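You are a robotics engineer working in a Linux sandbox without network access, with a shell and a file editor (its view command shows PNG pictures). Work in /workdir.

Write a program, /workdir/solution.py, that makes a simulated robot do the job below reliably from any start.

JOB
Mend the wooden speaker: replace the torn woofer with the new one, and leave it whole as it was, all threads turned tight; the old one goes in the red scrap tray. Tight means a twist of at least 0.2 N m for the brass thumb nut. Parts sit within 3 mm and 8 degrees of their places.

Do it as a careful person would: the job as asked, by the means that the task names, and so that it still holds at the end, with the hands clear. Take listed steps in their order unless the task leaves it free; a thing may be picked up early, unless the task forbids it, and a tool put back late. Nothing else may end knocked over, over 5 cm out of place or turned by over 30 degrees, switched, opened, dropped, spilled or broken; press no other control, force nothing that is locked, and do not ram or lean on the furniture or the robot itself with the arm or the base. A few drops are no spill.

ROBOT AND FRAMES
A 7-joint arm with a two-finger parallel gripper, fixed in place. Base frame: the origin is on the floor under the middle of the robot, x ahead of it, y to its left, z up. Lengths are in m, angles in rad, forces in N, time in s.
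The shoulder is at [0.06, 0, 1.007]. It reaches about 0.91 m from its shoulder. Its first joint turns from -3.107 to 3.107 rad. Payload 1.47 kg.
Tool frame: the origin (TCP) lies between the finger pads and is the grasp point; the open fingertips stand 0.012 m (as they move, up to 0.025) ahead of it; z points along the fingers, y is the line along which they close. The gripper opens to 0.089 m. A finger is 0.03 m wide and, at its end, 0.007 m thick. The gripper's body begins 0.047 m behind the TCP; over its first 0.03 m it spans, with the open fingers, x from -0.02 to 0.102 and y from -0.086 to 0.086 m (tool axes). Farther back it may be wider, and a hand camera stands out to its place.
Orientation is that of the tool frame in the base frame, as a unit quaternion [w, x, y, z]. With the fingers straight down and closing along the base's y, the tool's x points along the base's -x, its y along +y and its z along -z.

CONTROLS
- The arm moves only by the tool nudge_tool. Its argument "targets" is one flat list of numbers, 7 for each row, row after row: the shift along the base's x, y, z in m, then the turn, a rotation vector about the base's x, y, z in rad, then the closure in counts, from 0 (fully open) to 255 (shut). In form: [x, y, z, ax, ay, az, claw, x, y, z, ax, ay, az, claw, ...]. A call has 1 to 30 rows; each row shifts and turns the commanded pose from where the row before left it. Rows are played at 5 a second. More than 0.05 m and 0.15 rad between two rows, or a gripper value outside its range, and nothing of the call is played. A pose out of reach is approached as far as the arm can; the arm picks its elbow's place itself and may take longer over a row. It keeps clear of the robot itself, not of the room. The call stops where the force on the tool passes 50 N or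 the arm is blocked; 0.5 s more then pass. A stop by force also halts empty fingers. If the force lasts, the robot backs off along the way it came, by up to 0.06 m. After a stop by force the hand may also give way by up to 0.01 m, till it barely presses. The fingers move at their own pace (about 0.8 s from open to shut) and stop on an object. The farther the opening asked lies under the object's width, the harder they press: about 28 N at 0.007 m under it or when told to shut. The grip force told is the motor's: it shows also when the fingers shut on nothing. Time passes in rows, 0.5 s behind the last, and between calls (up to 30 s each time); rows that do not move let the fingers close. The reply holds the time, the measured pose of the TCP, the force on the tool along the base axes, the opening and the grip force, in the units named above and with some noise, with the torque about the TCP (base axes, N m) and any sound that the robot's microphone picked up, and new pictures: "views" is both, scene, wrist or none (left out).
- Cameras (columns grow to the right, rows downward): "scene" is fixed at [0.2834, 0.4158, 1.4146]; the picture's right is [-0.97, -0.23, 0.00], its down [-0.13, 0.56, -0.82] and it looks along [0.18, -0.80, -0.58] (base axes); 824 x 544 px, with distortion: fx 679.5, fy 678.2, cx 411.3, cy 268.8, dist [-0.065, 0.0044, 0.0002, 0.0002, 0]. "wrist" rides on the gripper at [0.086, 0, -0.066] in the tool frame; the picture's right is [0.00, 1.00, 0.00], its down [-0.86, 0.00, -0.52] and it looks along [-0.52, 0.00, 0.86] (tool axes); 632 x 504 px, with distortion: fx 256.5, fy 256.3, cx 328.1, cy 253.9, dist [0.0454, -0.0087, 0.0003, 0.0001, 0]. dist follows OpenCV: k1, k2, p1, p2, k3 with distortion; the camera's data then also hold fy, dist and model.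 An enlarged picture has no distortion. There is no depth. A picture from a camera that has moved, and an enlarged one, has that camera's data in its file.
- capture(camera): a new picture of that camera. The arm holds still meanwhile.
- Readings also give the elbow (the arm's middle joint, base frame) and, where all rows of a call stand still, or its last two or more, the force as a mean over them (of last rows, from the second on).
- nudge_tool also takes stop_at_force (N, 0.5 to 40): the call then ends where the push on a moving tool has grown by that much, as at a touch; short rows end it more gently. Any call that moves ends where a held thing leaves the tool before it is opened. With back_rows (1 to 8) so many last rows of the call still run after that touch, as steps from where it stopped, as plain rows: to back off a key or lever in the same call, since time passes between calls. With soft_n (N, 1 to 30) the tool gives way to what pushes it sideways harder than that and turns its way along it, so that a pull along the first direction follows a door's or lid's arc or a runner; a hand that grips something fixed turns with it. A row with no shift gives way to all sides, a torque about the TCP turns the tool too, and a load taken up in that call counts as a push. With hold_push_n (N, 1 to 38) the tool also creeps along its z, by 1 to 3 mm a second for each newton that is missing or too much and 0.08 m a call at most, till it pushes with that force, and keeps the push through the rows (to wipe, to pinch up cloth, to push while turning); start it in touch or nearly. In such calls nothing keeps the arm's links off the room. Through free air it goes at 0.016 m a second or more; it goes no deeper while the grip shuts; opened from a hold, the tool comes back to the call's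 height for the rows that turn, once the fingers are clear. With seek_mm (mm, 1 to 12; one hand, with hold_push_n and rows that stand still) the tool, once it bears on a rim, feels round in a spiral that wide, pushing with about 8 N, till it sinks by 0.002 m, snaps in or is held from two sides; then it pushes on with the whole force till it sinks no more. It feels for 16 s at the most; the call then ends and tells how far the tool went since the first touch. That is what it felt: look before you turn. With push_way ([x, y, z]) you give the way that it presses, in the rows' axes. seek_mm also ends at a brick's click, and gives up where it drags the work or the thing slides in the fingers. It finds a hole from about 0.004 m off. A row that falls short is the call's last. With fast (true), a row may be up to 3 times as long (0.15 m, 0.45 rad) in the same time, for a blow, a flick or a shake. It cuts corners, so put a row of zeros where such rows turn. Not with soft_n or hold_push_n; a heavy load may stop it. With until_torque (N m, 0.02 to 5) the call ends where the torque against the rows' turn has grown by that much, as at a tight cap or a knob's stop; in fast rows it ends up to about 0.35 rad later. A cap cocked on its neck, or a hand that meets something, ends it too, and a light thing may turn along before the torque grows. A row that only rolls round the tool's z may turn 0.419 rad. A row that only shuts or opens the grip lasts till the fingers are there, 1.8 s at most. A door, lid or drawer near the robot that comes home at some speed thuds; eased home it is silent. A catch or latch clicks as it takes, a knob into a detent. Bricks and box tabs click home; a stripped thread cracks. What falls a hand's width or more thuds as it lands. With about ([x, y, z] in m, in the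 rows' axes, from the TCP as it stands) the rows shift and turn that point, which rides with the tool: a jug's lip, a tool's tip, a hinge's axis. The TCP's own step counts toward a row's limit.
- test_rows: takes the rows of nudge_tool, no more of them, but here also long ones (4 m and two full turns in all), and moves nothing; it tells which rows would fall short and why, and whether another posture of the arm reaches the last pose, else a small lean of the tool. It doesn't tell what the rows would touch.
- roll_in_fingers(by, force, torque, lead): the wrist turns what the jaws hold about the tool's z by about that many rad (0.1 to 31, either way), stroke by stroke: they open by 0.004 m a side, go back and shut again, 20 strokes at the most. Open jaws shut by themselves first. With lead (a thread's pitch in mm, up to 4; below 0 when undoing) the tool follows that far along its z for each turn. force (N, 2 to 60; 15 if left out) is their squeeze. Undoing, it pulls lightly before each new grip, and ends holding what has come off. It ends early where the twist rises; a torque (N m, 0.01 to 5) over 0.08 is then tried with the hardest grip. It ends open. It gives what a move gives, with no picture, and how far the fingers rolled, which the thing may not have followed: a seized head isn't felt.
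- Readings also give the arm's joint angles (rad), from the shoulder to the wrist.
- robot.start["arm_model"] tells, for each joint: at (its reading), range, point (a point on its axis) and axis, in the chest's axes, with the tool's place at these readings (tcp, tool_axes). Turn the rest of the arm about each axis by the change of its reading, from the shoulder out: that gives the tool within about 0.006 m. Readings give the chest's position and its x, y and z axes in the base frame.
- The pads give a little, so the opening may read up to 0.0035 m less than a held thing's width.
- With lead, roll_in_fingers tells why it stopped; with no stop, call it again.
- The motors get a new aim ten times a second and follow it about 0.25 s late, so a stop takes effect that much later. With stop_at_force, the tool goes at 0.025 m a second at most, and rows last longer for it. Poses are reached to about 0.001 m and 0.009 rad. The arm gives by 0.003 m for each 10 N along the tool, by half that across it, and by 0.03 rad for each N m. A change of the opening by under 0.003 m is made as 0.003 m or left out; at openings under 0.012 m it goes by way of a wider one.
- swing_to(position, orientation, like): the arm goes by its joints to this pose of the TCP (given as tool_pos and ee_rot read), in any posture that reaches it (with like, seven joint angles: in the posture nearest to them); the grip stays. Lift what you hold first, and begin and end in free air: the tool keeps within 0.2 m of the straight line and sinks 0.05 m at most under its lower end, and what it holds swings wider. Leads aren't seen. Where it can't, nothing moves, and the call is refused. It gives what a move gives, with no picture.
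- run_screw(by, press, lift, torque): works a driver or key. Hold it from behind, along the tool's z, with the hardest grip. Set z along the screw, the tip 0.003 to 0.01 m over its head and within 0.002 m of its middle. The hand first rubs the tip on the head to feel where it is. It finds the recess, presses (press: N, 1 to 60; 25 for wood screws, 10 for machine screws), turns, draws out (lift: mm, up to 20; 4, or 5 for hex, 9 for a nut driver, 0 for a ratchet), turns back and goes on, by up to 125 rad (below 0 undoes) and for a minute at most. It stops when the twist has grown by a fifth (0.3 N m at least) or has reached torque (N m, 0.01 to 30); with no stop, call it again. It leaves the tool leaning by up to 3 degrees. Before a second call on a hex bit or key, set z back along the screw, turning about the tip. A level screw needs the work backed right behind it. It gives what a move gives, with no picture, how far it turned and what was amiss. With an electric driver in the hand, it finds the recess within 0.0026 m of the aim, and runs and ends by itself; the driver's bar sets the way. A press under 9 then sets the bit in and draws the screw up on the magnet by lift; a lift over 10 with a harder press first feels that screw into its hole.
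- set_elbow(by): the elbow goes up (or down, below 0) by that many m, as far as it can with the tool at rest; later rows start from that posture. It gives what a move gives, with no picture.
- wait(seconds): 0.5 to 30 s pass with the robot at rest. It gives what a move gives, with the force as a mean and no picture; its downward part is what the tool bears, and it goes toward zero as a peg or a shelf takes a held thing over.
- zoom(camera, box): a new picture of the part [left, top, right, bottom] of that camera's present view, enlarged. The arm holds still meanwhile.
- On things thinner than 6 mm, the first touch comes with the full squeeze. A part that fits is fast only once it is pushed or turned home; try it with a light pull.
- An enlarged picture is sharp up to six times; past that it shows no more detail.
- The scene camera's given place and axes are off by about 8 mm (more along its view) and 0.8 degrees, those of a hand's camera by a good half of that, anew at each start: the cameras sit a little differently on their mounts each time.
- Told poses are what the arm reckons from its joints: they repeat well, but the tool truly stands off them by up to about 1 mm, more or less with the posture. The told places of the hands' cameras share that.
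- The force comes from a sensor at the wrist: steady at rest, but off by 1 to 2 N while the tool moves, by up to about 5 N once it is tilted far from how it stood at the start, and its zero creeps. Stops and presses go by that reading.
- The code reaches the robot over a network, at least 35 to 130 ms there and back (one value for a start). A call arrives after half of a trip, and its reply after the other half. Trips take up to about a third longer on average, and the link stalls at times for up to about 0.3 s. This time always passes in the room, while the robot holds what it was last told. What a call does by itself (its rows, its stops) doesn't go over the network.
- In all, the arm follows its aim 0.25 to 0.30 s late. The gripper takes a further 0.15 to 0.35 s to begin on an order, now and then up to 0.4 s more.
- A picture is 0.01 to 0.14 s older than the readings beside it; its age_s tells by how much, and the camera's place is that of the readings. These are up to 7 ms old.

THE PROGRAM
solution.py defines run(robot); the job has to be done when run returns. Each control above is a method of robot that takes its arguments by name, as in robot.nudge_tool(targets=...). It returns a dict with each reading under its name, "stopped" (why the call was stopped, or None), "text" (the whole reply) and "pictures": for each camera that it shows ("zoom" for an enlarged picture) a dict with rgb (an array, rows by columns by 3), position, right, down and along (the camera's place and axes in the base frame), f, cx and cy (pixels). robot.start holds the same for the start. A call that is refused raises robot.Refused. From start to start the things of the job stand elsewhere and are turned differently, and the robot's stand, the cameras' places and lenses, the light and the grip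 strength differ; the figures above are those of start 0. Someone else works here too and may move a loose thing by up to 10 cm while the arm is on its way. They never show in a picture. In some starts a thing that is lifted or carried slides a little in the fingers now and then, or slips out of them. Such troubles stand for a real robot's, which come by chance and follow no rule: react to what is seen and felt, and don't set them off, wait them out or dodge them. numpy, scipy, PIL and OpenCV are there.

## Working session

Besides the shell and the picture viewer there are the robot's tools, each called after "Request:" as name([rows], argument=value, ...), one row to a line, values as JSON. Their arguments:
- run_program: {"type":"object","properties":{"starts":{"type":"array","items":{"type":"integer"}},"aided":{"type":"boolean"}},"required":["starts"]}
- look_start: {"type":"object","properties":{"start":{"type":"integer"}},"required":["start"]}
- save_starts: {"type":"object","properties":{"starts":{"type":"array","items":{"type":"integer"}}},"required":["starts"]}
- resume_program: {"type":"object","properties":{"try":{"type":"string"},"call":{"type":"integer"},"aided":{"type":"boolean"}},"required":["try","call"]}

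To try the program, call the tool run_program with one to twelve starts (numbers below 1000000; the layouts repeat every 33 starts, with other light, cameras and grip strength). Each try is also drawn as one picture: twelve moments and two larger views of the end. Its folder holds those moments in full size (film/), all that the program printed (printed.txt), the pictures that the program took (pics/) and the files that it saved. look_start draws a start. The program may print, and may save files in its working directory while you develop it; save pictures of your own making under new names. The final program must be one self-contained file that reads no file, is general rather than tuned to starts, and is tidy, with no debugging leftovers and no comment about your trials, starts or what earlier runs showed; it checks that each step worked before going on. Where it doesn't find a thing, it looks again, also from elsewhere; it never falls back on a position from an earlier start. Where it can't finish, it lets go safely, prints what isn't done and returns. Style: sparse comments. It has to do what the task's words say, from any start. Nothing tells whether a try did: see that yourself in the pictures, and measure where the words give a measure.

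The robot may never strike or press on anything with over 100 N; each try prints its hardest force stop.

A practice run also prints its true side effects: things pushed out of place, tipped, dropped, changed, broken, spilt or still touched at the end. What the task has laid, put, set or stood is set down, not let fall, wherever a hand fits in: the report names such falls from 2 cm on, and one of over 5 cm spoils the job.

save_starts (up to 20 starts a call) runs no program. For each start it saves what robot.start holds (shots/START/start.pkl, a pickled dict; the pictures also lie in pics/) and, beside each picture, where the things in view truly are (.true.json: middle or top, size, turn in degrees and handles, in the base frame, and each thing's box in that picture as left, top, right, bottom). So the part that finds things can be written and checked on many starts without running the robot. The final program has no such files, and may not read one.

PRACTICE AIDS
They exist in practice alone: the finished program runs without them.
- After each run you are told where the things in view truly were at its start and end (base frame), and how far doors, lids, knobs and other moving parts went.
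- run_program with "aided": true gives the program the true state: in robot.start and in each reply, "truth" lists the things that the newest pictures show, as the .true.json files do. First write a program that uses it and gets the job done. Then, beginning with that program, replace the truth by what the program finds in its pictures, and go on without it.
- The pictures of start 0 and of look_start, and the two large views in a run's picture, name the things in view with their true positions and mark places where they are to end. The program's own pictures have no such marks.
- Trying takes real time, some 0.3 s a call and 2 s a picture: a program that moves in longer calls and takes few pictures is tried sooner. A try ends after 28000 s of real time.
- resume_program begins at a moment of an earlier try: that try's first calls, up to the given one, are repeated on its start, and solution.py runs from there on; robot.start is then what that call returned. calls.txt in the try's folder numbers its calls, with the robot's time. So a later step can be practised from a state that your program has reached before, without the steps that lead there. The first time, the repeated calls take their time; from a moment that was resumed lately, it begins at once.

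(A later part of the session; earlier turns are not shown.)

Request:
run_program(starts=[116,43,48,53,54,55,57,58,59,60,61,62], aided=true)

```text
start 116: the program ran to its end; ended at 2597 s after 1337 calls; force stops 0; side effects: none; picture: runs/030_start116/film.png
truly, at the start (base frame, m): speaker cabinet middle [0.461, 0.43, 0.796], turned -5.0 degrees; woofer middle [0.54, 0.638, 0.774], turned 126.0 degrees; clamp ring middle [0.425, 0.433, 0.832], turned -5.0 degrees; brass thumb nut middle [0.419, 0.364, 0.845], turned -5.0 degrees; brass thumb nut middle [0.431, 0.501, 0.845], turned -5.0 degrees; red terminal cap middle [0.501, 0.408, 0.836], turned -5.0 degrees; black terminal cap middle [0.504, 0.444, 0.836], turned -5.0 degrees; wire guard middle [0.461, 0.43, 0.852], turned -5.0 degrees; torn woofer middle [0.441, 0.431, 0.806], turned -5.0 degrees; scrap tray top [0.195, 0.56, 0.744], turned 0.0 degrees; red scrap tray middle [0.195, 0.56, 0.755], turned 0.0 degrees
truly, at the end (base frame, m): speaker cabinet middle [0.46, 0.429, 0.796], turned -5.0 degrees; woofer middle [0.442, 0.431, 0.806], turned -5.0 degrees; clamp ring middle [0.425, 0.433, 0.832], turned -5.0 degrees; brass thumb nut middle [0.419, 0.364, 0.845], turned 163.0 degrees; red terminal cap middle [0.501, 0.408, 0.836], turned -5.0 degrees; black terminal cap middle [0.585, 0.566, 0.748], turned -148.0 degrees; wire guard middle [0.195, 0.391, 0.768], turned 0.0 degrees; body sleeve middle [0.83, 0.53, 0.775], turned 0.0 degrees; mesh head middle [0.925, 0.527, 0.771], turned 0.0 degrees; cream knob middle [0.88, 0.61, 0.748], turned 0.0 degrees; cream knob middle [0.94, 0.61, 0.748], turned 0.0 degrees; damper ring middle [1.015, 0.525, 0.745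], turned 0.0 degrees; transformer can middle [1.015, 0.605, 0.756], turned 0.0 degrees
the hand was stopped on its way; trying again
the hand was stopped on its way; trying again
the hand was stopped on its way; trying again
the fingers met something over the black cap; trying again
the fingers met something over the black cap; trying again
the fingers met something over the black cap; trying again
the fingers met something over the black cap; trying again
the fingers met something over the black cap; trying again
FAILED Unfinished('the black cap was not found')

start 43: the program ran to its end; ended at 1492 s after 732 calls; force stops 0; side effects: none; picture: runs/030_start43/film.png
truly, at the start (base frame, m): speaker cabinet middle [0.584, 0.2, 0.796], turned -51.0 degrees; woofer middle [0.792, 0.057, 0.774], turned 173.0 degrees; clamp ring middle [0.562, 0.228, 0.832], turned -51.0 degrees; brass thumb nut middle [0.508, 0.185, 0.845], turned -51.0 degrees; brass thumb nut middle [0.616, 0.271, 0.845], turned -51.0 degrees; red terminal cap middle [0.597, 0.156, 0.836], turned -51.0 degrees; black terminal cap middle [0.625, 0.178, 0.836], turned -51.0 degrees; wire guard middle [0.584, 0.2, 0.852], turned -51.0 degrees; torn woofer middle [0.572, 0.215, 0.806], turned -51.0 degrees; scrap tray top [0.604, 0.47, 0.744], turned -45.0 degrees
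truly, at the end (base frame, m): speaker cabinet middle [0.584, 0.2, 0.796], turned -51.0 degrees; woofer middle [0.572, 0.215, 0.806], turned -51.0 degrees; clamp ring middle [0.561, 0.228, 0.832], turned -52.0 degrees; brass thumb nut middle [0.507, 0.184, 0.845], turned -129.0 degrees; brass thumb nut middle [0.615, 0.271, 0.845], turned -113.0 degrees; red terminal cap middle [0.596, 0.156, 0.836], turned -100.0 degrees; black terminal cap middle [0.624, 0.178, 0.836], turned -100.0 degrees; wire guard middle [0.584, 0.2, 0.852], turned -51.0 degrees; torn woofer middle [0.605, 0.47, 0.778], turned -45.0 degrees; scrap tray top [0.604, 0.47, 0.744], turned -45.0 degrees; red scrap tray middle [0.604, 0.47, 0.755], turned -45.0 degrees
the hand was stopped on its way; trying again
the hand was stopped on its way; trying again
the hand was stopped on its way; trying again
done

start 48: the program ran to its end; ended at 855 s after 409 calls; force stops 0; side effects: none; picture: runs/030_start48/film.png
truly, at the start (base frame, m): speaker cabinet middle [0.66, -0.021, 0.796], turned -38.0 degrees; woofer middle [0.842, 0.152, 0.774], turned -138.0 degrees; clamp ring middle [0.631, 0.001, 0.832], turned -38.0 degrees; brass thumb nut middle [0.589, -0.053, 0.845], turned -38.0 degrees; brass thumb nut middle [0.674, 0.056, 0.845], turned -38.0 degrees; red terminal cap middle [0.682, -0.061, 0.836], turned -38.0 degrees; black terminal cap middle [0.704, -0.033, 0.836], turned -38.0 degrees; wire guard middle [0.66, -0.021, 0.852], turned -38.0 degrees; torn woofer middle [0.644, -0.009, 0.806], turned -38.0 degrees; scrap tray top [0.64, 0.294, 0.744], turned -45.0 degrees
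truly, at the end (base frame, m): speaker cabinet middle [0.658, -0.021, 0.796], turned -37.0 degrees; woofer middle [0.842, 0.152, 0.774], turned -138.0 degrees; clamp ring middle [0.63, 0.0, 0.832], turned -37.0 degrees; brass thumb nut middle [0.588, -0.054, 0.845], turned -37.0 degrees; brass thumb nut middle [0.136, 0.646, 0.747], turned -152.0 degrees; red terminal cap middle [0.131, 0.601, 0.749], turned 130.0 degrees; black terminal cap middle [0.081, 0.586, 0.749], turned -34.0 degrees; wire guard middle [0.391, 0.38, 0.768], turned 40.0 degrees; torn woofer middle [0.643, -0.01, 0.806], turned -37.0 degrees; scrap tray top [0.64, 0.294, 0.744], turned -45.0 degrees; green channel board middle [0.334, 0.585, 0.756], turned -45.0 degrees; yellow fader cap middle [0.399, 0.655, 0.746], turned -45.0 degrees; blue channel board middle [0.38, 0.54, 0.756], turned -45.0 degrees; needle meter middle [0.449, 0.619, 0.751], turned -45.0 degrees
the hand was stopped on its way; trying again
the hand was stopped on its way; trying again
the hand was stopped on its way; trying again
the hand was stopped on its way; trying again
the hand was stopped on its way; trying again
the hand was stopped on its way; trying again
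the hand was stopped on its way; trying again
the hand was stopped on its way; trying again
the hand was stopped on its way; trying again
the hand was stopped on its way; trying again
FAILED Unfinished('one step went wrong time after time')

start 53: the program ran to its end; ended at 2139 s after 1059 calls; force stops 0; side effects: none; picture: runs/030_start53/film.png
truly, at the start (base frame, m): speaker cabinet middle [0.656, 0.002, 0.796], turned -47.0 degrees; woofer middle [0.897, 0.071, 0.774], turned 171.0 degrees; clamp ring middle [0.632, 0.029, 0.832], turned -47.0 degrees; brass thumb nut middle [0.581, -0.018, 0.845], turned -47.0 degrees; brass thumb nut middle [0.682, 0.076, 0.845], turned -47.0 degrees; red terminal cap middle [0.672, -0.041, 0.836], turned -47.0 degrees; black terminal cap middle [0.698, -0.016, 0.836], turned -47.0 degrees; wire guard middle [0.656, 0.002, 0.852], turned -47.0 degrees; torn woofer middle [0.643, 0.017, 0.806], turned -47.0 degrees; scrap tray top [0.64, 0.294, 0.744], turned -45.0 degrees; red scrap tray middle [0.64, 0.294, 0.755], turned -45.0 degrees
truly, at the end (base frame, m): speaker cabinet middle [0.656, 0.002, 0.796], turned -47.0 degrees; woofer middle [0.643, 0.017, 0.806], turned -47.0 degrees; clamp ring middle [0.631, 0.029, 0.832], turned 133.0 degrees; brass thumb nut middle [0.581, -0.018, 0.845], turned -61.0 degrees; brass thumb nut middle [0.682, 0.076, 0.845], turned 20.0 degrees; red terminal cap middle [0.671, -0.041, 0.836], turned -35.0 degrees; black terminal cap middle [0.698, -0.016, 0.836], turned -92.0 degrees; wire guard middle [0.656, 0.002, 0.852], turned -47.0 degrees; torn woofer middle [0.64, 0.294, 0.778], turned -45.0 degrees; scrap tray top [0.64, 0.294, 0.744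], turned -45.0 degrees; red scrap tray middle [0.64, 0.294, 0.755], turned -45.0 degrees
the hand was stopped on its way; trying again
the hand was stopped on its way; trying again
the hand was stopped on its way; trying again
the hand was stopped on its way; trying again
the hand was stopped on its way; trying again
the hand was stopped on its way; trying again
the hand was stopped on its way; trying again
the hand was stopped on its way; trying again
done

start 54: the program ran to its end; ended at 1342 s after 676 calls; force stops 0; side effects: none; picture: runs/030_start54/film.png
truly, at the start (base frame, m): speaker cabinet middle [0.464, -0.331, 0.796], turned -103.0 degrees; woofer middle [0.54, -0.589, 0.774], turned -16.0 degrees; clamp ring middle [0.472, -0.295, 0.832], turned -103.0 degrees; brass thumb nut middle [0.404, -0.281, 0.845], turned -103.0 degrees; brass thumb nut middle [0.539, -0.311, 0.845], turned -103.0 degrees; red terminal cap middle [0.437, -0.368, 0.836], turned -103.0 degrees; black terminal cap middle [0.472, -0.376, 0.836], turned -103.0 degrees; wire guard middle [0.464, -0.331, 0.852], turned -103.0 degrees; torn woofer middle [0.468, -0.312, 0.806], turned -103.0 degrees; scrap tray top [0.56, -0.095, 0.744], turned -90.0 degrees; red scrap tray middle [0.56, -0.095, 0.755], turned -90.0 degrees; speaker leaflet middle [0.808, -0.219, 0.873], turned -88.0 degrees
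truly, at the end (base frame, m): speaker cabinet middle [0.464, -0.331, 0.796], turned -103.0 degrees; woofer middle [0.468, -0.312, 0.806], turned -103.0 degrees; clamp ring middle [0.471, -0.296, 0.832], turned -103.0 degrees; brass thumb nut middle [0.404, -0.28, 0.845], turned 139.0 degrees; brass thumb nut middle [0.539, -0.31, 0.845], turned -139.0 degrees; red terminal cap middle [0.437, -0.368, 0.836], turned -79.0 degrees; black terminal cap middle [0.472, -0.375, 0.836], turned -121.0 degrees; wire guard middle [0.464, -0.331, 0.852], turned -103.0 degrees; torn woofer middle [0.56, -0.096, 0.778], turned -90.0 degrees; red scrap tray middle [0.56, -0.095, 0.755], turned -90.0 degrees; speaker leaflet middle [0.812, -0.218, 0.873], turned -89.0 degrees
the hand was stopped on its way; trying again
the hand was stopped on its way; trying again
the hand was stopped on its way; trying again
done

start 55: the program ran to its end; ended at 1293 s after 724 calls; force stops 0; side effects: none; picture: runs/030_start55/film.png
truly, at the start (base frame, m): speaker cabinet middle [0.381, 0.365, 0.796], turned 5.0 degrees; woofer middle [0.664, 0.513, 0.774], turned -114.0 degrees; clamp ring middle [0.345, 0.361, 0.832], turned 5.0 degrees; brass thumb nut middle [0.352, 0.292, 0.845], turned 5.0 degrees; brass thumb nut middle [0.339, 0.43, 0.845], turned 5.0 degrees; red terminal cap middle [0.425, 0.351, 0.836], turned 5.0 degrees; black terminal cap middle [0.421, 0.386, 0.836], turned 5.0 degrees; wire guard middle [0.381, 0.365, 0.852], turned 5.0 degrees; torn woofer middle [0.362, 0.363, 0.806], turned 5.0 degrees; scrap tray top [0.195, 0.56, 0.744], turned 0.0 degrees; red scrap tray middle [0.195, 0.56, 0.755], turned 0.0 degrees
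truly, at the end (base frame, m): speaker cabinet middle [0.38, 0.363, 0.796], turned 6.0 degrees; woofer middle [0.664, 0.513, 0.774], turned -114.0 degrees; clamp ring middle [0.344, 0.359, 0.832], turned 6.0 degrees; brass thumb nut middle [0.351, 0.291, 0.845], turned 6.0 degrees; brass thumb nut middle [0.338, 0.428, 0.845], turned 6.0 degrees; red terminal cap middle [0.328, 0.369, 0.823], turned 23.0 degrees; black terminal cap middle [0.42, 0.385, 0.836], turned 6.0 degrees; wire guard middle [-0.036, 0.456, 0.768], turned 90.0 degrees; torn woofer middle [0.361, 0.36, 0.806], turned 6.0 degrees; scrap tray top [0.195, 0.56, 0.744], turned 0.0 degrees; red scrap tray middle [0.195, 0.56, 0.755], turned 0.0 degrees; speaker leaflet middle [0.336, 0.818, 0.873], turned -2.0 degrees
the hand was stopped on its way; trying again
the fingers missed the red cap; trying again
the fingers missed the red cap; trying again
the fingers met something over the red cap; trying again
the fingers missed the red cap; trying again
the red cap is caught; trying again
FAILED Unfinished('the red cap was not found')

start 57: the program ran to its end; ended at 1341 s after 668 calls; force stops 0; side effects: none; picture: runs/030_start57/film.png
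truly, at the start (base frame, m): speaker cabinet middle [0.54, 0.088, 0.796], turned -92.0 degrees; woofer middle [0.681, -0.181, 0.774], turned -171.0 degrees; clamp ring middle [0.542, 0.124, 0.832], turned -92.0 degrees; brass thumb nut middle [0.473, 0.127, 0.845], turned -92.0 degrees; brass thumb nut middle [0.611, 0.122, 0.845], turned -92.0 degrees; red terminal cap middle [0.521, 0.047, 0.836], turned -92.0 degrees; black terminal cap middle [0.557, 0.045, 0.836], turned -92.0 degrees; wire guard middle [0.54, 0.088, 0.852], turned -92.0 degrees; torn woofer middle [0.541, 0.108, 0.806], turned -92.0 degrees; scrap tray top [0.732, 0.046, 0.744], turned 94.0 degrees
truly, at the end (base frame, m): speaker cabinet middle [0.54, 0.088, 0.796], turned -92.0 degrees; woofer middle [0.542, 0.107, 0.806], turned -92.0 degrees; clamp ring middle [0.542, 0.124, 0.832], turned -93.0 degrees; brass thumb nut middle [0.473, 0.127, 0.845], turned -36.0 degrees; brass thumb nut middle [0.61, 0.121, 0.845], turned -56.0 degrees; red terminal cap middle [0.52, 0.047, 0.836], turned -87.0 degrees; black terminal cap middle [0.556, 0.045, 0.836], turned -92.0 degrees; wire guard middle [0.54, 0.088, 0.852], turned -92.0 degrees; torn woofer middle [0.755, 0.054, 0.778], turned -72.0 degrees; scrap tray top [0.732, 0.046, 0.744], turned 94.0 degrees; red scrap tray middle [0.732, 0.046, 0.755], turned 94.0 degrees
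the hand was stopped on its way; trying again
the hand was stopped on its way; trying again
the hand was stopped on its way; trying again
done

start 58: the program ran to its end; ended at 1612 s after 818 calls; force stops 0; side effects: none; picture: runs/030_start58/film.png
truly, at the start (base frame, m): speaker cabinet middle [0.645, 0.123, 0.796], turned -44.0 degrees; woofer middle [0.742, 0.317, 0.774], turned -115.0 degrees; clamp ring middle [0.619, 0.148, 0.832], turned -44.0 degrees; brass thumb nut middle [0.571, 0.099, 0.845], turned -44.0 degrees; brass thumb nut middle [0.668, 0.197, 0.845], turned -44.0 degrees; red terminal cap middle [0.662, 0.081, 0.836], turned -44.0 degrees; black terminal cap middle [0.688, 0.106, 0.836], turned -44.0 degrees; wire guard middle [0.645, 0.123, 0.852], turned -44.0 degrees; torn woofer middle [0.631, 0.137, 0.806], turned -44.0 degrees; scrap tray top [0.569, 0.435, 0.744], turned -45.0 degrees
truly, at the end (base frame, m): speaker cabinet middle [0.645, 0.123, 0.796], turned -44.0 degrees; woofer middle [0.631, 0.136, 0.806], turned -44.0 degrees; clamp ring middle [0.62, 0.148, 0.832], turned -45.0 degrees; brass thumb nut middle [0.571, 0.099, 0.845], turned -74.0 degrees; brass thumb nut middle [0.667, 0.197, 0.845], turned 9.0 degrees; red terminal cap middle [0.662, 0.081, 0.836], turned -20.0 degrees; black terminal cap middle [0.687, 0.106, 0.836], turned 65.0 degrees; wire guard middle [0.645, 0.123, 0.852], turned -44.0 degrees; torn woofer middle [0.569, 0.435, 0.778], turned 135.0 degrees; red scrap tray middle [0.569, 0.435, 0.755], turned -45.0 degrees
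the hand was stopped on its way; trying again
the hand was stopped on its way; trying again
the hand was stopped on its way; trying again
done

start 59: the program ran to its end; ended at 742 s after 432 calls; force stops 0; side effects: none; picture: runs/030_start59/film.png
truly, at the start (base frame, m): speaker cabinet middle [0.645, 0.032, 0.796], turned -48.0 degrees; woofer middle [0.835, 0.171, 0.774], turned 133.0 degrees; clamp ring middle [0.621, 0.059, 0.832], turned -48.0 degrees; brass thumb nut middle [0.57, 0.014, 0.845], turned -48.0 degrees; brass thumb nut middle [0.673, 0.105, 0.845], turned -48.0 degrees; red terminal cap middle [0.66, -0.011, 0.836], turned -48.0 degrees; black terminal cap middle [0.687, 0.013, 0.836], turned -48.0 degrees; wire guard middle [0.645, 0.032, 0.852], turned -48.0 degrees; torn woofer middle [0.632, 0.047, 0.806], turned -48.0 degrees; scrap tray top [0.605, 0.329, 0.744], turned -45.0 degrees
truly, at the end (base frame, m): speaker cabinet middle [0.645, 0.032, 0.796], turned -48.0 degrees; woofer middle [0.835, 0.171, 0.774], turned 133.0 degrees; clamp ring middle [0.621, 0.059, 0.832], turned -48.0 degrees; brass thumb nut middle [0.57, 0.014, 0.845], turned -48.0 degrees; brass thumb nut middle [0.673, 0.105, 0.845], turned -48.0 degrees; red terminal cap middle [0.643, 0.068, 0.821], turned -130.0 degrees; black terminal cap middle [0.686, 0.013, 0.836], turned -48.0 degrees; wire guard middle [0.35, 0.412, 0.768], turned 40.0 degrees; torn woofer middle [0.632, 0.047, 0.806], turned -48.0 degrees; scrap tray top [0.605, 0.329, 0.744], turned -45.0 degrees; red scrap tray middle [0.605, 0.329, 0.755], turned -45.0 degrees; speaker leaflet middle [0.971, 0.355, 0.873], turned -51.0 degrees
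the hand was stopped on its way; trying again
the fingers missed the red cap; trying again
the fingers missed the red cap; trying again
the fingers missed the red cap; trying again
the fingers missed the red cap; trying again
FAILED Unfinished('the red cap was not found')

start 60: the program ran to its end; ended at 1316 s after 663 calls; force stops 0; side effects: none; picture: runs/030_start60/film.png
truly, at the start (base frame, m): speaker cabinet middle [0.627, -0.067, 0.796], turned -50.0 degrees; woofer middle [0.861, 0.047, 0.774], turned -87.0 degrees; clamp ring middle [0.604, -0.039, 0.832], turned -50.0 degrees; brass thumb nut middle [0.551, -0.083, 0.845], turned -50.0 degrees; brass thumb nut middle [0.657, 0.005, 0.845], turned -50.0 degrees; red terminal cap middle [0.64, -0.111, 0.836], turned -50.0 degrees; black terminal cap middle [0.667, -0.088, 0.836], turned -50.0 degrees; wire guard middle [0.627, -0.067, 0.852], turned -50.0 degrees; torn woofer middle [0.614, -0.052, 0.806], turned -50.0 degrees; scrap tray top [0.605, 0.258, 0.744], turned -45.0 degrees
truly, at the end (base frame, m): speaker cabinet middle [0.627, -0.067, 0.796], turned -50.0 degrees; woofer middle [0.615, -0.051, 0.806], turned -50.0 degrees; clamp ring middle [0.604, -0.039, 0.832], turned -51.0 degrees; brass thumb nut middle [0.612, -0.021, 0.822], turned -113.0 degrees; brass thumb nut middle [0.657, 0.005, 0.845], turned 111.0 degrees; red terminal cap middle [0.521, 0.44, 0.749], turned 15.0 degrees; black terminal cap middle [0.536, 0.5, 0.749], turned 0.0 degrees; wire guard middle [0.365, 0.355, 0.768], turned -140.0 degrees; torn woofer middle [0.605, 0.258, 0.778], turned -45.0 degrees; scrap tray top [0.605, 0.258, 0.744], turned -45.0 degrees
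the hand was stopped on its way; trying again
the hand was stopped on its way; trying again
FAILED Unfinished('the thumb nut was not found')

start 61: the program ran to its end; ended at 1933 s after 1013 calls; force stops 0; side effects: none; picture: runs/030_start61/film.png
truly, at the start (base frame, m): speaker cabinet middle [0.692, -0.071, 0.796], turned -40.0 degrees; woofer middle [0.777, 0.121, 0.774], turned -146.0 degrees; clamp ring middle [0.665, -0.048, 0.832], turned -40.0 degrees; brass thumb nut middle [0.62, -0.1, 0.845], turned -40.0 degrees; brass thumb nut middle [0.71, 0.005, 0.845], turned -40.0 degrees; red terminal cap middle [0.713, -0.112, 0.836], turned -40.0 degrees; black terminal cap middle [0.736, -0.085, 0.836], turned -40.0 degrees; wire guard middle [0.692, -0.071, 0.852], turned -40.0 degrees; torn woofer middle [0.677, -0.058, 0.806], turned -40.0 degrees; scrap tray top [0.569, 0.294, 0.744], turned -45.0 degrees; red scrap tray middle [0.569, 0.294, 0.755], turned -45.0 degrees; blue channel board middle [0.309, 0.54, 0.756], turned -45.0 degrees
truly, at the end (base frame, m): speaker cabinet middle [0.692, -0.071, 0.796], turned -40.0 degrees; woofer middle [0.678, -0.058, 0.806], turned -41.0 degrees; clamp ring middle [0.666, -0.047, 0.832], turned -41.0 degrees; brass thumb nut middle [0.62, -0.1, 0.845], turned -21.0 degrees; brass thumb nut middle [0.709, 0.005, 0.845], turned -58.0 degrees; red terminal cap middle [0.712, -0.112, 0.836], turned 30.0 degrees; black terminal cap middle [0.736, -0.084, 0.836], turned -83.0 degrees; wire guard middle [0.692, -0.071, 0.852], turned -40.0 degrees; torn woofer middle [0.569, 0.293, 0.778], turned -45.0 degrees; scrap tray top [0.569, 0.294, 0.744], turned -45.0 degrees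; body sleeve middle [0.997, -0.177, 0.775], turned -45.0 degrees
the hand was stopped on its way; trying again
the hand was stopped on its way; trying again
the hand was stopped on its way; trying again
the hand was stopped on its way; trying again
the hand was stopped on its way; trying again
done

start 62: the program ran to its end; ended at 828 s after 427 calls; force stops 0; side effects: none; picture: runs/030_start62/film.png
truly, at the start (base frame, m): speaker cabinet middle [0.624, 0.026, 0.796], turned -41.0 degrees; woofer middle [0.838, 0.094, 0.774], turned -120.0 degrees; clamp ring middle [0.597, 0.05, 0.832], turned -41.0 degrees; brass thumb nut middle [0.552, -0.002, 0.845], turned -41.0 degrees; brass thumb nut middle [0.643, 0.102, 0.845], turned -41.0 degrees; red terminal cap middle [0.644, -0.015, 0.836], turned -41.0 degrees; black terminal cap middle [0.668, 0.012, 0.836], turned -41.0 degrees; wire guard middle [0.624, 0.026, 0.852], turned -41.0 degrees; torn woofer middle [0.61, 0.039, 0.806], turned -41.0 degrees; scrap tray top [0.499, 0.364, 0.744], turned -45.0 degrees
truly, at the end (base frame, m): speaker cabinet middle [0.624, 0.026, 0.796], turned -41.0 degrees; woofer middle [0.61, 0.039, 0.806], turned -41.0 degrees; clamp ring middle [0.649, 0.13, 0.816], turned -41.0 degrees; brass thumb nut middle [0.366, 0.496, 0.747], turned -35.0 degrees; brass thumb nut middle [0.416, 0.551, 0.747], turned 36.0 degrees; red terminal cap middle [0.725, -0.18, 0.749], turned -90.0 degrees; black terminal cap middle [0.665, -0.18, 0.749], turned -90.0 degrees; wire guard middle [0.41, 0.195, 0.768], turned -40.0 degrees; torn woofer middle [0.499, 0.364, 0.778], turned -45.0 degrees; scrap tray top [0.499, 0.364, 0.744], turned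 -45.0 degrees; speaker leaflet middle [0.817, 0.473, 0.873], turned -47.0 degrees; red scrap tray middle [0.499, 0.364, 0.755], turned -45.0 degrees; body sleeve middle [0.926, -0.106, 0.775], turned -45.0 degrees
the hand was stopped on its way; trying again
the hand was stopped on its way; trying again
FAILED Unfinished('the clamp ring lies out of reach')
```

```bash
cd /workdir; for s in 48 53 61; do echo == $s; grep -n "RETRY\|DROP\|  !\|off course" runs/030_start$s/log.txt | grep -v "heard\|snap" | cut -c1-260 | head -30; done
```

```text
== 48
33:  44    86    ! nudge_tool stopped in row 5: the held thing left the tool; the commanded pose is now the measured one
34:  44    86 RETRY the hand was stopped on its way w0.0000 F[ 0.  -0.1 -0.1] T[0.02 0.   0.  ] j7 0.52 stopped in row 5: the held thing left the tool; the commanded pose is now the measured one
76: 126   242 DROP black cap 15 29 [54.66 15.72 89.68]
77: 126   242 RETRY the hand was stopped on its way w0.0000 F[-0.3 -0.3  0.2] T[ 0.06 -0.04  0.01] j7 0.32 
116: 231   474 DROP thumb nut 6 29 [67.16 14.46 89.34]
117: 231   474 RETRY the hand was stopped on its way w0.0000 F[-0.2 -0.2  0. ] T[ 0.04 -0.02  0.02] j7 -0.06 
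124: 256   522 RETRY the hand was stopped on its way w0.0381 F[ 0.2  1.  -0.1] T[ 0.01 -0.03  0.03] j7 -0.94 stopped in row 6: FORCE
131: 280   571 RETRY the hand was stopped on its way w0.0381 F[0.2 0.8 0.6] T[ 0.03  0.04 -0.01] j7 -1.94 stopped in row 5: FORCE
138: 304   622 RETRY the hand was stopped on its way w0.0381 F[0.4 0.5 0.4] T[0.01 0.01 0.04] j7 -1.91 stopped in row 5: FORCE
145: 328   672 RETRY the hand was stopped on its way w0.0381 F[-0.1 -0.4  0.1] T[ 0.03 -0.01  0.03] j7 -1.75 stopped in row 5: FORCE
152: 352   724 RETRY the hand was stopped on its way w0.0381 F[0.6 1.5 0.8] T[0.09 0.05 0.  ] j7 -1.96 stopped in row 5: FORCE
159: 375   778 RETRY the hand was stopped on its way w0.0381 F[ 0.7  2.3 -0.2] T[ 0.08 -0.03 -0.05] j7 -1.04 stopped in row 5: FORCE
== 53
106: 221   445 DROP thumb nut 3 29 [67.57 11.4  89.31]
107: 221   445 RETRY the hand was stopped on its way w0.0000 F[0.2 0.  0. ] T[ 0.    0.03 -0.01] j7 -0.57 
134: 287   567    ! nudge_tool stopped in row 5: the held thing left the tool; the commanded pose is now the measured one
135: 287   567 RETRY the hand was stopped on its way w0.0000 F[ 0.1  0.2 -0.1] T[-0.04  0.   -0.01] j7 0.29 stopped in row 5: the held thing left the tool; the commanded pose is now the measured one
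163: 358   715 DROP thumb nut 9 29 [60.24 11.09 89.36]
164: 358   715 RETRY the hand was stopped on its way w0.0000 F[0.2 0.1 0.2] T[-0.02  0.01 -0.01] j7 0.45 
254: 579  1109 DROP clamp ring 11 19 [55.55 10.89 90.  ]
255: 579  1109 RETRY the hand was stopped on its way w0.0000 F[-0.2  0.4  0. ] T[-0.07 -0.05  0.  ] j7 -0.34 
288: 659  1230    off course [-373.18 -109.64 20.39 mm | 0.4 -0.0 -76.4 deg] [ 3.06 -1.25 -1.62  1.44 -1.25  1.56  0.83]
289: 661  1230 RETRY the hand was stopped on its way w0.0252 F[-0.3  0.5 -0.8] T[-0.07 -0.06 -0.01] j7 0.83 out of reach, approached as far as the arm can: row 1 (row 1: joint 1 at its end (1 is at the shoulder); short by 0.004 m and 0.0 rad)
328: 756  1404    ! nudge_tool stopped in row 4: the held thing left the tool; the commanded pose is now the measured one
329: 756  1404 RETRY the hand was stopped on its way w0.0000 F[-0.1  0.1 -0.6] T[-0.02 -0.02 -0.01] j7 -1.94 stopped in row 4: the held thing left the tool; the commanded pose is now the measured one
340: 793  1484    off course [-44.09 12.46 -100.73 mm | -46.4 -54.8 75.5 deg] [ 3.06 -0.89 -1.64  1.84 -0.89  1.38  0.68]
374: 879  1686    ! roll_in_fingers the twist at the wrist rose to the torque asked for
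389: 903  1854    ! roll_in_fingers the twist at the wrist rose to the torque asked for
401: 921  1954    ! roll_in_fingers the twist at the wrist rose to the torque asked for
== 61
59:  83   152 DROP black cap 11 29 [64.87  7.69 89.65]
60:  83   152 RETRY the hand was stopped on its way w0.0000 F[-0.2 -0.1 -0.2] T[ 0.02 -0.02  0.01] j7 0.48 
198: 388   742    ! nudge_tool stopped in row 4: the held thing left the tool; the commanded pose is now the measured one
199: 388   742 RETRY the hand was stopped on its way w0.0000 F[-0.2 -0.8 -0.4] T[ 0.09 -0.05 -0.01] j7 -1.35 stopped in row 4: the held thing left the tool; the commanded pose is now the measured one
277: 560  1019 DROP thumb nut 15 29 [41.78 38.94 89.35]
278: 560  1019 RETRY the hand was stopped on its way w0.0000 F[-0.4 -0.3  0.3] T[ 0.02 -0.09 -0.01] j7 0.56 
366: 813  1555    ! roll_in_fingers the twist at the wrist rose to the torque asked for
375: 823  1590    ! roll_in_fingers the twist at the wrist rose to the torque asked for
384: 832  1612    ! roll_in_fingers the twist at the wrist rose to the torque asked for
398: 853  1647 DROP red cap 11 26 [73.64  7.57 89.62]
399: 853  1647 RETRY the hand was stopped on its way w0.0000 F[-0.7 -0.6  0.3] T[ 0.07 -0.13 -0.01] j7 0.55 
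```

```bash
cd /workdir && sed -n '116,135p' runs/030_start48/log.txt | cut -c1-220; echo; sed -n '254,345p' runs/030_start53/log.txt | grep -v "settled\|stroke" | cut -c1-200
```

```text
 231   474 DROP thumb nut 6 29 [67.16 14.46 89.34]
 231   474 RETRY the hand was stopped on its way w0.0000 F[-0.2 -0.2  0. ] T[ 0.04 -0.02  0.02] j7 -0.06 
 236   481 locate cabinet (0.6592 -0.0206 0.7403 y-38.0 t0.0) 0.77 [-0.28 -0.01 0.31 mm | -0.0 0.0 -0.1 deg] true-est [ 0.82 -0.41 -0.81] yaw -0.0 tilt 0
 236   481    cabinet [-0.24 -0.02 0.15 mm | -0.0 0.0 -0.1 deg]
 245   491 examine thumb nut [67.13 14.45 74.98] (0.6781 0.0890 0.7541 y116.2 t1.1) -1.0 0.49 true-est [ 0.82  0.08 -0.11] yaw 141.8 tilt 180
 254   506 examine thumb nut [67.82  8.89 74.44] (0.6782 0.0891 0.7541 y-39.9 t2.4) -1.0 0.52 true-est [ 0.99  0.05 -0.08] yaw -62.1 tilt 180
 254   506 sought 0.52
 254   506 odd grip (0.6791 0.0900 0.7655 y51.3 t9.2) landing 8.80 w 0.0255 cost 130.2 [-5.    0.   20.68] [60.17]
 256   522 RETRY the hand was stopped on its way w0.0381 F[ 0.2  1.  -0.1] T[ 0.01 -0.03  0.03] j7 -0.94 stopped in row 6: FORCE
 259   526 locate cabinet (0.6593 -0.0209 0.7403 y-37.7 t0.0) 0.77 [-0.04 -0.18 0.28 mm | 0.0 -0.0 0.2 deg] true-est [-0.26 -0.13 -0.78] yaw -0.3 tilt 0
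 259   526    cabinet [0.01 -0.18 0.14 mm | 0.0 -0.0 0.2 deg]
 268   536 examine thumb nut [67.79  8.89 74.98] (0.6780 0.0891 0.7543 y126.8 t2.0) -1.0 0.51 true-est [ 1.26 -0.09 -0.29] yaw 131.2 tilt 180
 277   554 examine thumb nut [67.76  8.91 74.45] (0.6783 0.0891 0.7547 y-164.7 t2.0) -1.0 0.52 true-est [ 0.95 -0.05 -0.7 ] yaw 62.7 tilt 180
 277   554 sought 0.52
 277   554 odd grip (0.6771 0.0837 0.7716 y70.6 t44.9) landing 8.18 w 0.0255 cost 136.4 [-15.     0.    22.61] [63.19]
 280   571 RETRY the hand was stopped on its way w0.0381 F[0.2 0.8 0.6] T[ 0.03  0.04 -0.01] j7 -1.94 stopped in row 5: FORCE
 283   577 locate cabinet (0.6590 -0.0207 0.7403 y-37.7 t0.0) 0.77 [-0.35 -0.16 0.26 mm | 0.0 0.0 0.2 deg] true-est [-0.03 -0.33 -0.76] yaw -0.3 tilt 0
 283   577    cabinet [-0.31 -0.17 0.12 mm | 0.0 0.0 0.2 deg]
 292   587 examine thumb nut [67.8   8.9  74.98] (0.6782 0.0890 0.7540 y4.2 t0.9) -1.0 0.5 true-est [0.75 0.12 0.04] yaw -106.2 tilt 180
 301   605 examine thumb nut [67.83  8.88 74.42] (0.6781 0.0893 0.7541 y81.8 t1.9) -1.0 0.47 true-est [ 1.   -0.13 -0.14] yaw 176.2 tilt 180

 579  1109 DROP clamp ring 11 19 [55.55 10.89 90.  ]
 579  1109 RETRY the hand was stopped on its way w0.0000 F[-0.2  0.4  0. ] T[-0.07 -0.05  0.  ] j7 -0.34 
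 585  1117 locate cabinet (0.6563 0.0027 0.7394 y-47.1 t0.0) 0.8 [-0.03 0.30 -0.60 mm | 0.0 0.0 -0.2 deg] true-est [-0.31  0.26  0.1 ] yaw 0.1 tilt 0
 585  1117    cabinet [-0.13 0.14 -0.06 mm | 0.0 -0.0 0.0 deg]
 595  1128 examine clamp ring [59.51  7.01 83.8 ] (0.5003 0.1730 0.7402 y-52.2 t0.2) 1.0 0.87 true-est [ 0.7  -0.03 -0.15] yaw -179.8 tilt 180
 604  1146 examine clamp ring [50.03 17.3  75.22] (0.5004 0.1726 0.7398 y-52.2 t0.2) 1.0 0.9 true-est [0.64 0.4  0.15] yaw -179.8 tilt 180
 604  1146 sought 0.9
 608  1158 locate cabinet (0.6563 0.0027 0.7397 y-47.0 t0.0) 0.8 [-0.04 0.26 -0.28 mm | -0.0 0.0 -0.1 deg] true-est [-0.29  0.28 -0.22] yaw -0.0 tilt 0
 608  1158    cabinet [-0.12 0.24 0.01 mm | 0.0 -0.0 0.1 deg]
 612  1162 locate clamp ring (0.5006 0.1724 0.7399 y127.6 t0.0) 0.85 [0.27 0.09 -0.06 mm | 0.0 -0.0 179.8 deg] true-est [0.38 0.57 0.06] yaw 0.4 tilt 180
 616  1169 last look clamp ring [0.09 0.03 0.09 mm | -0.0 -0.0 0.1 deg] 0.68 true-est [ 0.31  0.63 -0.09] yaw -179.8 tilt 180
 618  1173 grasp clamp ring [-0.46 -0.05 -0.30 mm | 0.0 0.3 0.6 deg] 0.0 w0.0156 F[-0.3  0.7  0. ] T[ 0.01 -0.06  0.02] j7 0.29 
 619  1175 lift w0.0156 F[-0.4  0.3 -1.7] T[ 0.01 -0.03  0.  ] j7 0.26 
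 626  1184 hold clamp ring [0.27 -0.89 0.16 mm | -0.1 0.1 -0.6 deg] 0.67 0.24 true-est [ 0.23 -0.18 -0.59] yaw 179.3 tilt 180
 629  1186 hold clamp ring [0.06 0.01 -0.01 mm | -0.0 0.0 -0.2 deg] 0.68 0.68 true-est [ 0.53 -0.2  -0.21] yaw -179.9 tilt 180
 635  1194 lower 4 [-0.15  0.29  0.12] w0.0156 F[0.2 0.  0.5] T[-0.02 -0.01 -0.01] j7 -0.37 stopped in row 6: FORCE
 636  1195 lower 5 [-0.15  0.49  0.12] w0.0156 F[0.  0.3 0.3] T[-0.03 -0.07  0.02] j7 -0.37 stopped in row 4: FORCE
 639  1198 inspect clamp ring [-0.53 0.14 0.33 mm | -0.0 -0.1 0.2 deg] 0.75 0.9 true-est [-0.23 -0.27 -0.33] yaw 179.6 tilt 180
 639  1198 == step 10 put_on thumb nut
 643  1203 locate cabinet (0.6564 0.0030 0.7407 y-46.8 t0.0) 0.73 [-0.20 0.55 0.67 mm | 0.0 -0.0 0.0 deg] true-est [-0.38 -0.03 -1.17] yaw -0.2 tilt 0
 643  1203    cabinet [0.04 0.47 0.14 mm | 0.0 -0.0 -0.1 deg]
 648  1211 locate thumb nut (0.5041 0.4244 0.7392 y0.0 t0.0) 0.9 [-0.53 -0.41 -0.79 mm | 0.0 0.0 150.0 deg] true-est [ 0.88 -0.41  0.79] yaw 134.0 tilt 0
 653  1221 last look thumb nut [-0.01 -0.07 -0.01 mm | 0.0 -0.0 0.0 deg] 0.86 true-est [ 0.85 -0.35  0.01] yaw 104.0 tilt 0
 655  1224 grasp thumb nut [-0.16 0.19 -0.40 mm | -0.1 0.4 -0.1 deg] 0.0 w0.0252 F[ 0.1  0.4 -0.1] T[-0.09 -0.01  0.  ] j7 0.87 
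 656  1226 lift w0.0252 F[ 0.1  0.3 -0.9] T[-0.06 -0.02 -0.02] j7 0.86 
 659  1230    off course [-373.18 -109.64 20.39 mm | 0.4 -0.0 -76.4 deg] [ 3.06 -1.25 -1.62  1.44 -1.25  1.56  0.83]
 661  1230 RETRY the hand was stopped on its way w0.0252 F[-0.3  0.5 -0.8] T[-0.07 -0.06 -0.01] j7 0.83 out of reach, approached as far as the arm can: row 1 (row 1: joint 1 at its end (1 is at the sh
 662  1232 aside thumb nut (0.5550 0.2000 0.7400 y-130.0 t0.0) (0.5551 0.2001 0.7689 y-129.9 t0.5) 2.65 True
 666  1244 hold thumb nut [0.27 -0.06 0.16 mm | -0.0 -0.2 -0.0 deg] 0.71 0.64 true-est [-0.24 -0.19 -0.47] yaw 104.1 tilt 1
 668  1249 lower 3.5 [-0.14 -0.7  -0.1 ] w0.0252 F[-0.3  0.4  0.1] T[-0.09 -0.05  0.01] j7 3.00 stopped in row 5: FORCE
 674  1259 locate cabinet (0.6560 0.0034 0.7404 y-46.8 t0.0) 0.74 [-0.70 0.56 0.36 mm | 0.0 -0.0 0.0 deg] true-est [-0.04 -0.4  -0.86] yaw -0.2 tilt 0
 674  1259    cabinet [-0.50 0.43 -0.00 mm | 0.0 -0.0 0.0 deg]
 679  1263 locate cabinet (0.6562 0.0030 0.7405 y-47.0 t0.0) 0.74 [-0.29 0.34 0.49 mm | 0.0 -0.0 -0.1 deg] true-est [-0.16  0.05 -0.99] yaw -0.0 tilt 0
 679  1263    cabinet [-0.04 0.20 0.08 mm | 0.0 -0.0 -0.1 deg]
 684  1272 locate thumb nut (0.5544 0.1994 0.7394 y0.0 t0.0) 0.89 [0.84 -0.13 -0.60 mm | -0.0 -0.0 130.0 deg] true-est [ 0.64 -0.44  0.6 ] yaw -26.0 tilt 0
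 692  1284 last look thumb nut [-0.27 0.21 -0.02 mm | 0.0 -0.0 0.0 deg] 0.75 true-est [ 0.32 -0.56  0.02] yaw 94.0 tilt 0
 696  1289 grasp thumb nut [0.41 -0.03 -0.80 mm | -0.0 0.3 -0.0 deg] 0.0 w0.0258 F[0.  0.5 0. ] T[-0.1  -0.03  0.  ] j7 2.86 
 697  1291 lift w0.0258 F[ 0.   0.6 -0.6] T[-0.09 -0.02  0.  ] j7 2.85 
 704  1300 hold thumb nut [0.26 -0.07 0.19 mm | 0.0 -0.1 0.0 deg] 0.69 0.61 true-est [ 0.3  -0.69 -0.29] yaw 94.0 tilt 1
 707  1304 lower 4 [-0.21  0.53 -0.3 ] w0.0258 F[0.  0.7 0.1] T[-0.06 -0.02  0.01] j7 1.22 stopped in row 6: FORCE
 730  1364 pull True [0.05 0.09 -0.00 mm | 0.0 0.0 0.0 deg] w0.0258 F[-1.  3.  0.] T[-0.12 -0.07 -0.01] j7 2.48 stopped in row 5: FORCE
 734  1367 inspect thumb nut [-0.29 0.46 0.70 mm | -0.0 -0.0 0.0 deg] 1.09 0.9 true-est [ 0.03 -0.49 -0.7 ] yaw -103.2 tilt 0
 734  1367 == step 11 put_on thumb nut
 738  1375 locate cabinet (0.6565 0.0031 0.7406 y-46.8 t0.0) 0.74 [-0.15 0.70 0.65 mm | 0.0 -0.0 0.0 deg] true-est [-0.52 -1.1  -1.15] yaw -0.2 tilt 0
 738  1375    cabinet [-0.05 0.50 0.39 mm | 0.0 -0.0 0.1 deg]
 743  1385 locate thumb nut (0.4408 0.3404 0.7395 y0.0 t0.0) 0.91 [0.82 0.34 -0.54 mm | 0.0 0.0 -15.0 deg] true-est [ 0.2  -0.44  0.54] yaw -137.0 tilt 0
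 748  1394 last look thumb nut [-0.15 -0.08 -0.01 mm | -0.0 0.0 0.0 deg] 0.91 true-est [ 0.35 -0.36  0.01] yaw -137.0 tilt 0
 753  1400 grasp thumb nut [-0.45 0.14 0.70 mm | -0.0 -0.1 0.2 deg] 0.0 w0.0252 F[ 0.5  0.3 -0.1] T[-0.06  0.06  0.  ] j7 -1.81 
 754  1402 lift w0.0252 F[-0.1  0.5 -0.7] T[-0.09 -0.04 -0.01] j7 -1.82 
 756  1404    ! nudge_tool stopped in row 4: the held thing left the tool; the commanded pose is now the measured one
 756  1404 RETRY the hand was stopped on its way w0.0000 F[-0.1  0.1 -0.6] T[-0.02 -0.02 -0.01] j7 -1.94 stopped in row 4: the held thing left the tool; the commanded pose is now the measured one
 762  1416 locate cabinet (0.6564 0.0030 0.7405 y-46.9 t0.0) 0.76 [-0.22 0.55 0.47 mm | 0.0 -0.0 -0.0 deg] true-est [-0.37 -1.05 -0.97] yaw -0.1 tilt 0
 762  1416    cabinet [-0.11 0.34 0.22 mm | 0.0 -0.0 0.1 deg]
 772  1428 examine thumb nut [43.97 34.04 74.98] (0.4415 0.3009 0.7544 y110.2 t2.6) -1.0 0.48 true-est [ 0.38  0.37 -0.43] yaw 29.8 tilt 180
 782  1447 examine thumb nut [44.17 30.05 74.47] (0.4417 0.3009 0.7544 y-24.8 t2.4) -1.0 0.44 true-est [ 0.46  0.38 -0.45] yaw 164.8 tilt 180
 782  1447 sought 0.44
 782  1447 odd grip (0.4382 0.2927 0.7689 y-113.0 t8.1) landing 7.66 w 0.0255 cost 8.8 [-5.   -0.   25.19] [0.]
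 789  1472 grasp thumb nut [-0.10 0.87 -0.16 mm | 0.2 0.1 -0.1 deg] 0.14 w0.0252 F[ 0.2  0.4 -0.2] T[-0.05 -0.01  0.  ] j7 2.98 
 790  1475 aside thumb nut (0.2050 0.5250 0.7400 y140.0 t0.0) (0.2212 0.5114 0.7678 y140.0 t65.9) -1.18 False
 793  1484    off course [-44.09 12.46 -100.73 mm | -46.4 -54.8 75.5 deg] [ 3.06 -0.89 -1.64  1.84 -0.89  1.38  0.68]
 799  1500 lower 3.5 [ 0.44 -0.13  1.03] w0.0252 F[0.9 0.5 0.6] T[-0.03  0.09  0.15] j7 -2.51 stopped in row 6: FORCE J[ 0.39  0.8   0.58  1.98  1.07  0.88 -2.51]
 810  1515 examine thumb nut [20.5  52.5  74.98] (0.2233 0.5109 0.7397 y120.9 t0.8) 1.0 0.68 true-est [0.71 0.17 0.26] yaw -53.9 tilt 0
 819  1532 examine thumb nut [22.33 51.08 74.95] (0.2230 0.5109 0.7404 y85.3 t1.4) 1.0 0.67 true-est [ 0.82  0.16 -0.44] yaw -18.3 tilt 0
 819  1532 sought 0.67
 822  1547 locate cabinet (0.6563 0.0030 0.7405 y-46.8 t0.0) 0.74 [-0.27 0.47 0.46 mm | 0.0 -0.0 0.0 deg] true-est [-0.28 -1.03 -0.96] yaw -0.2 tilt 0
```

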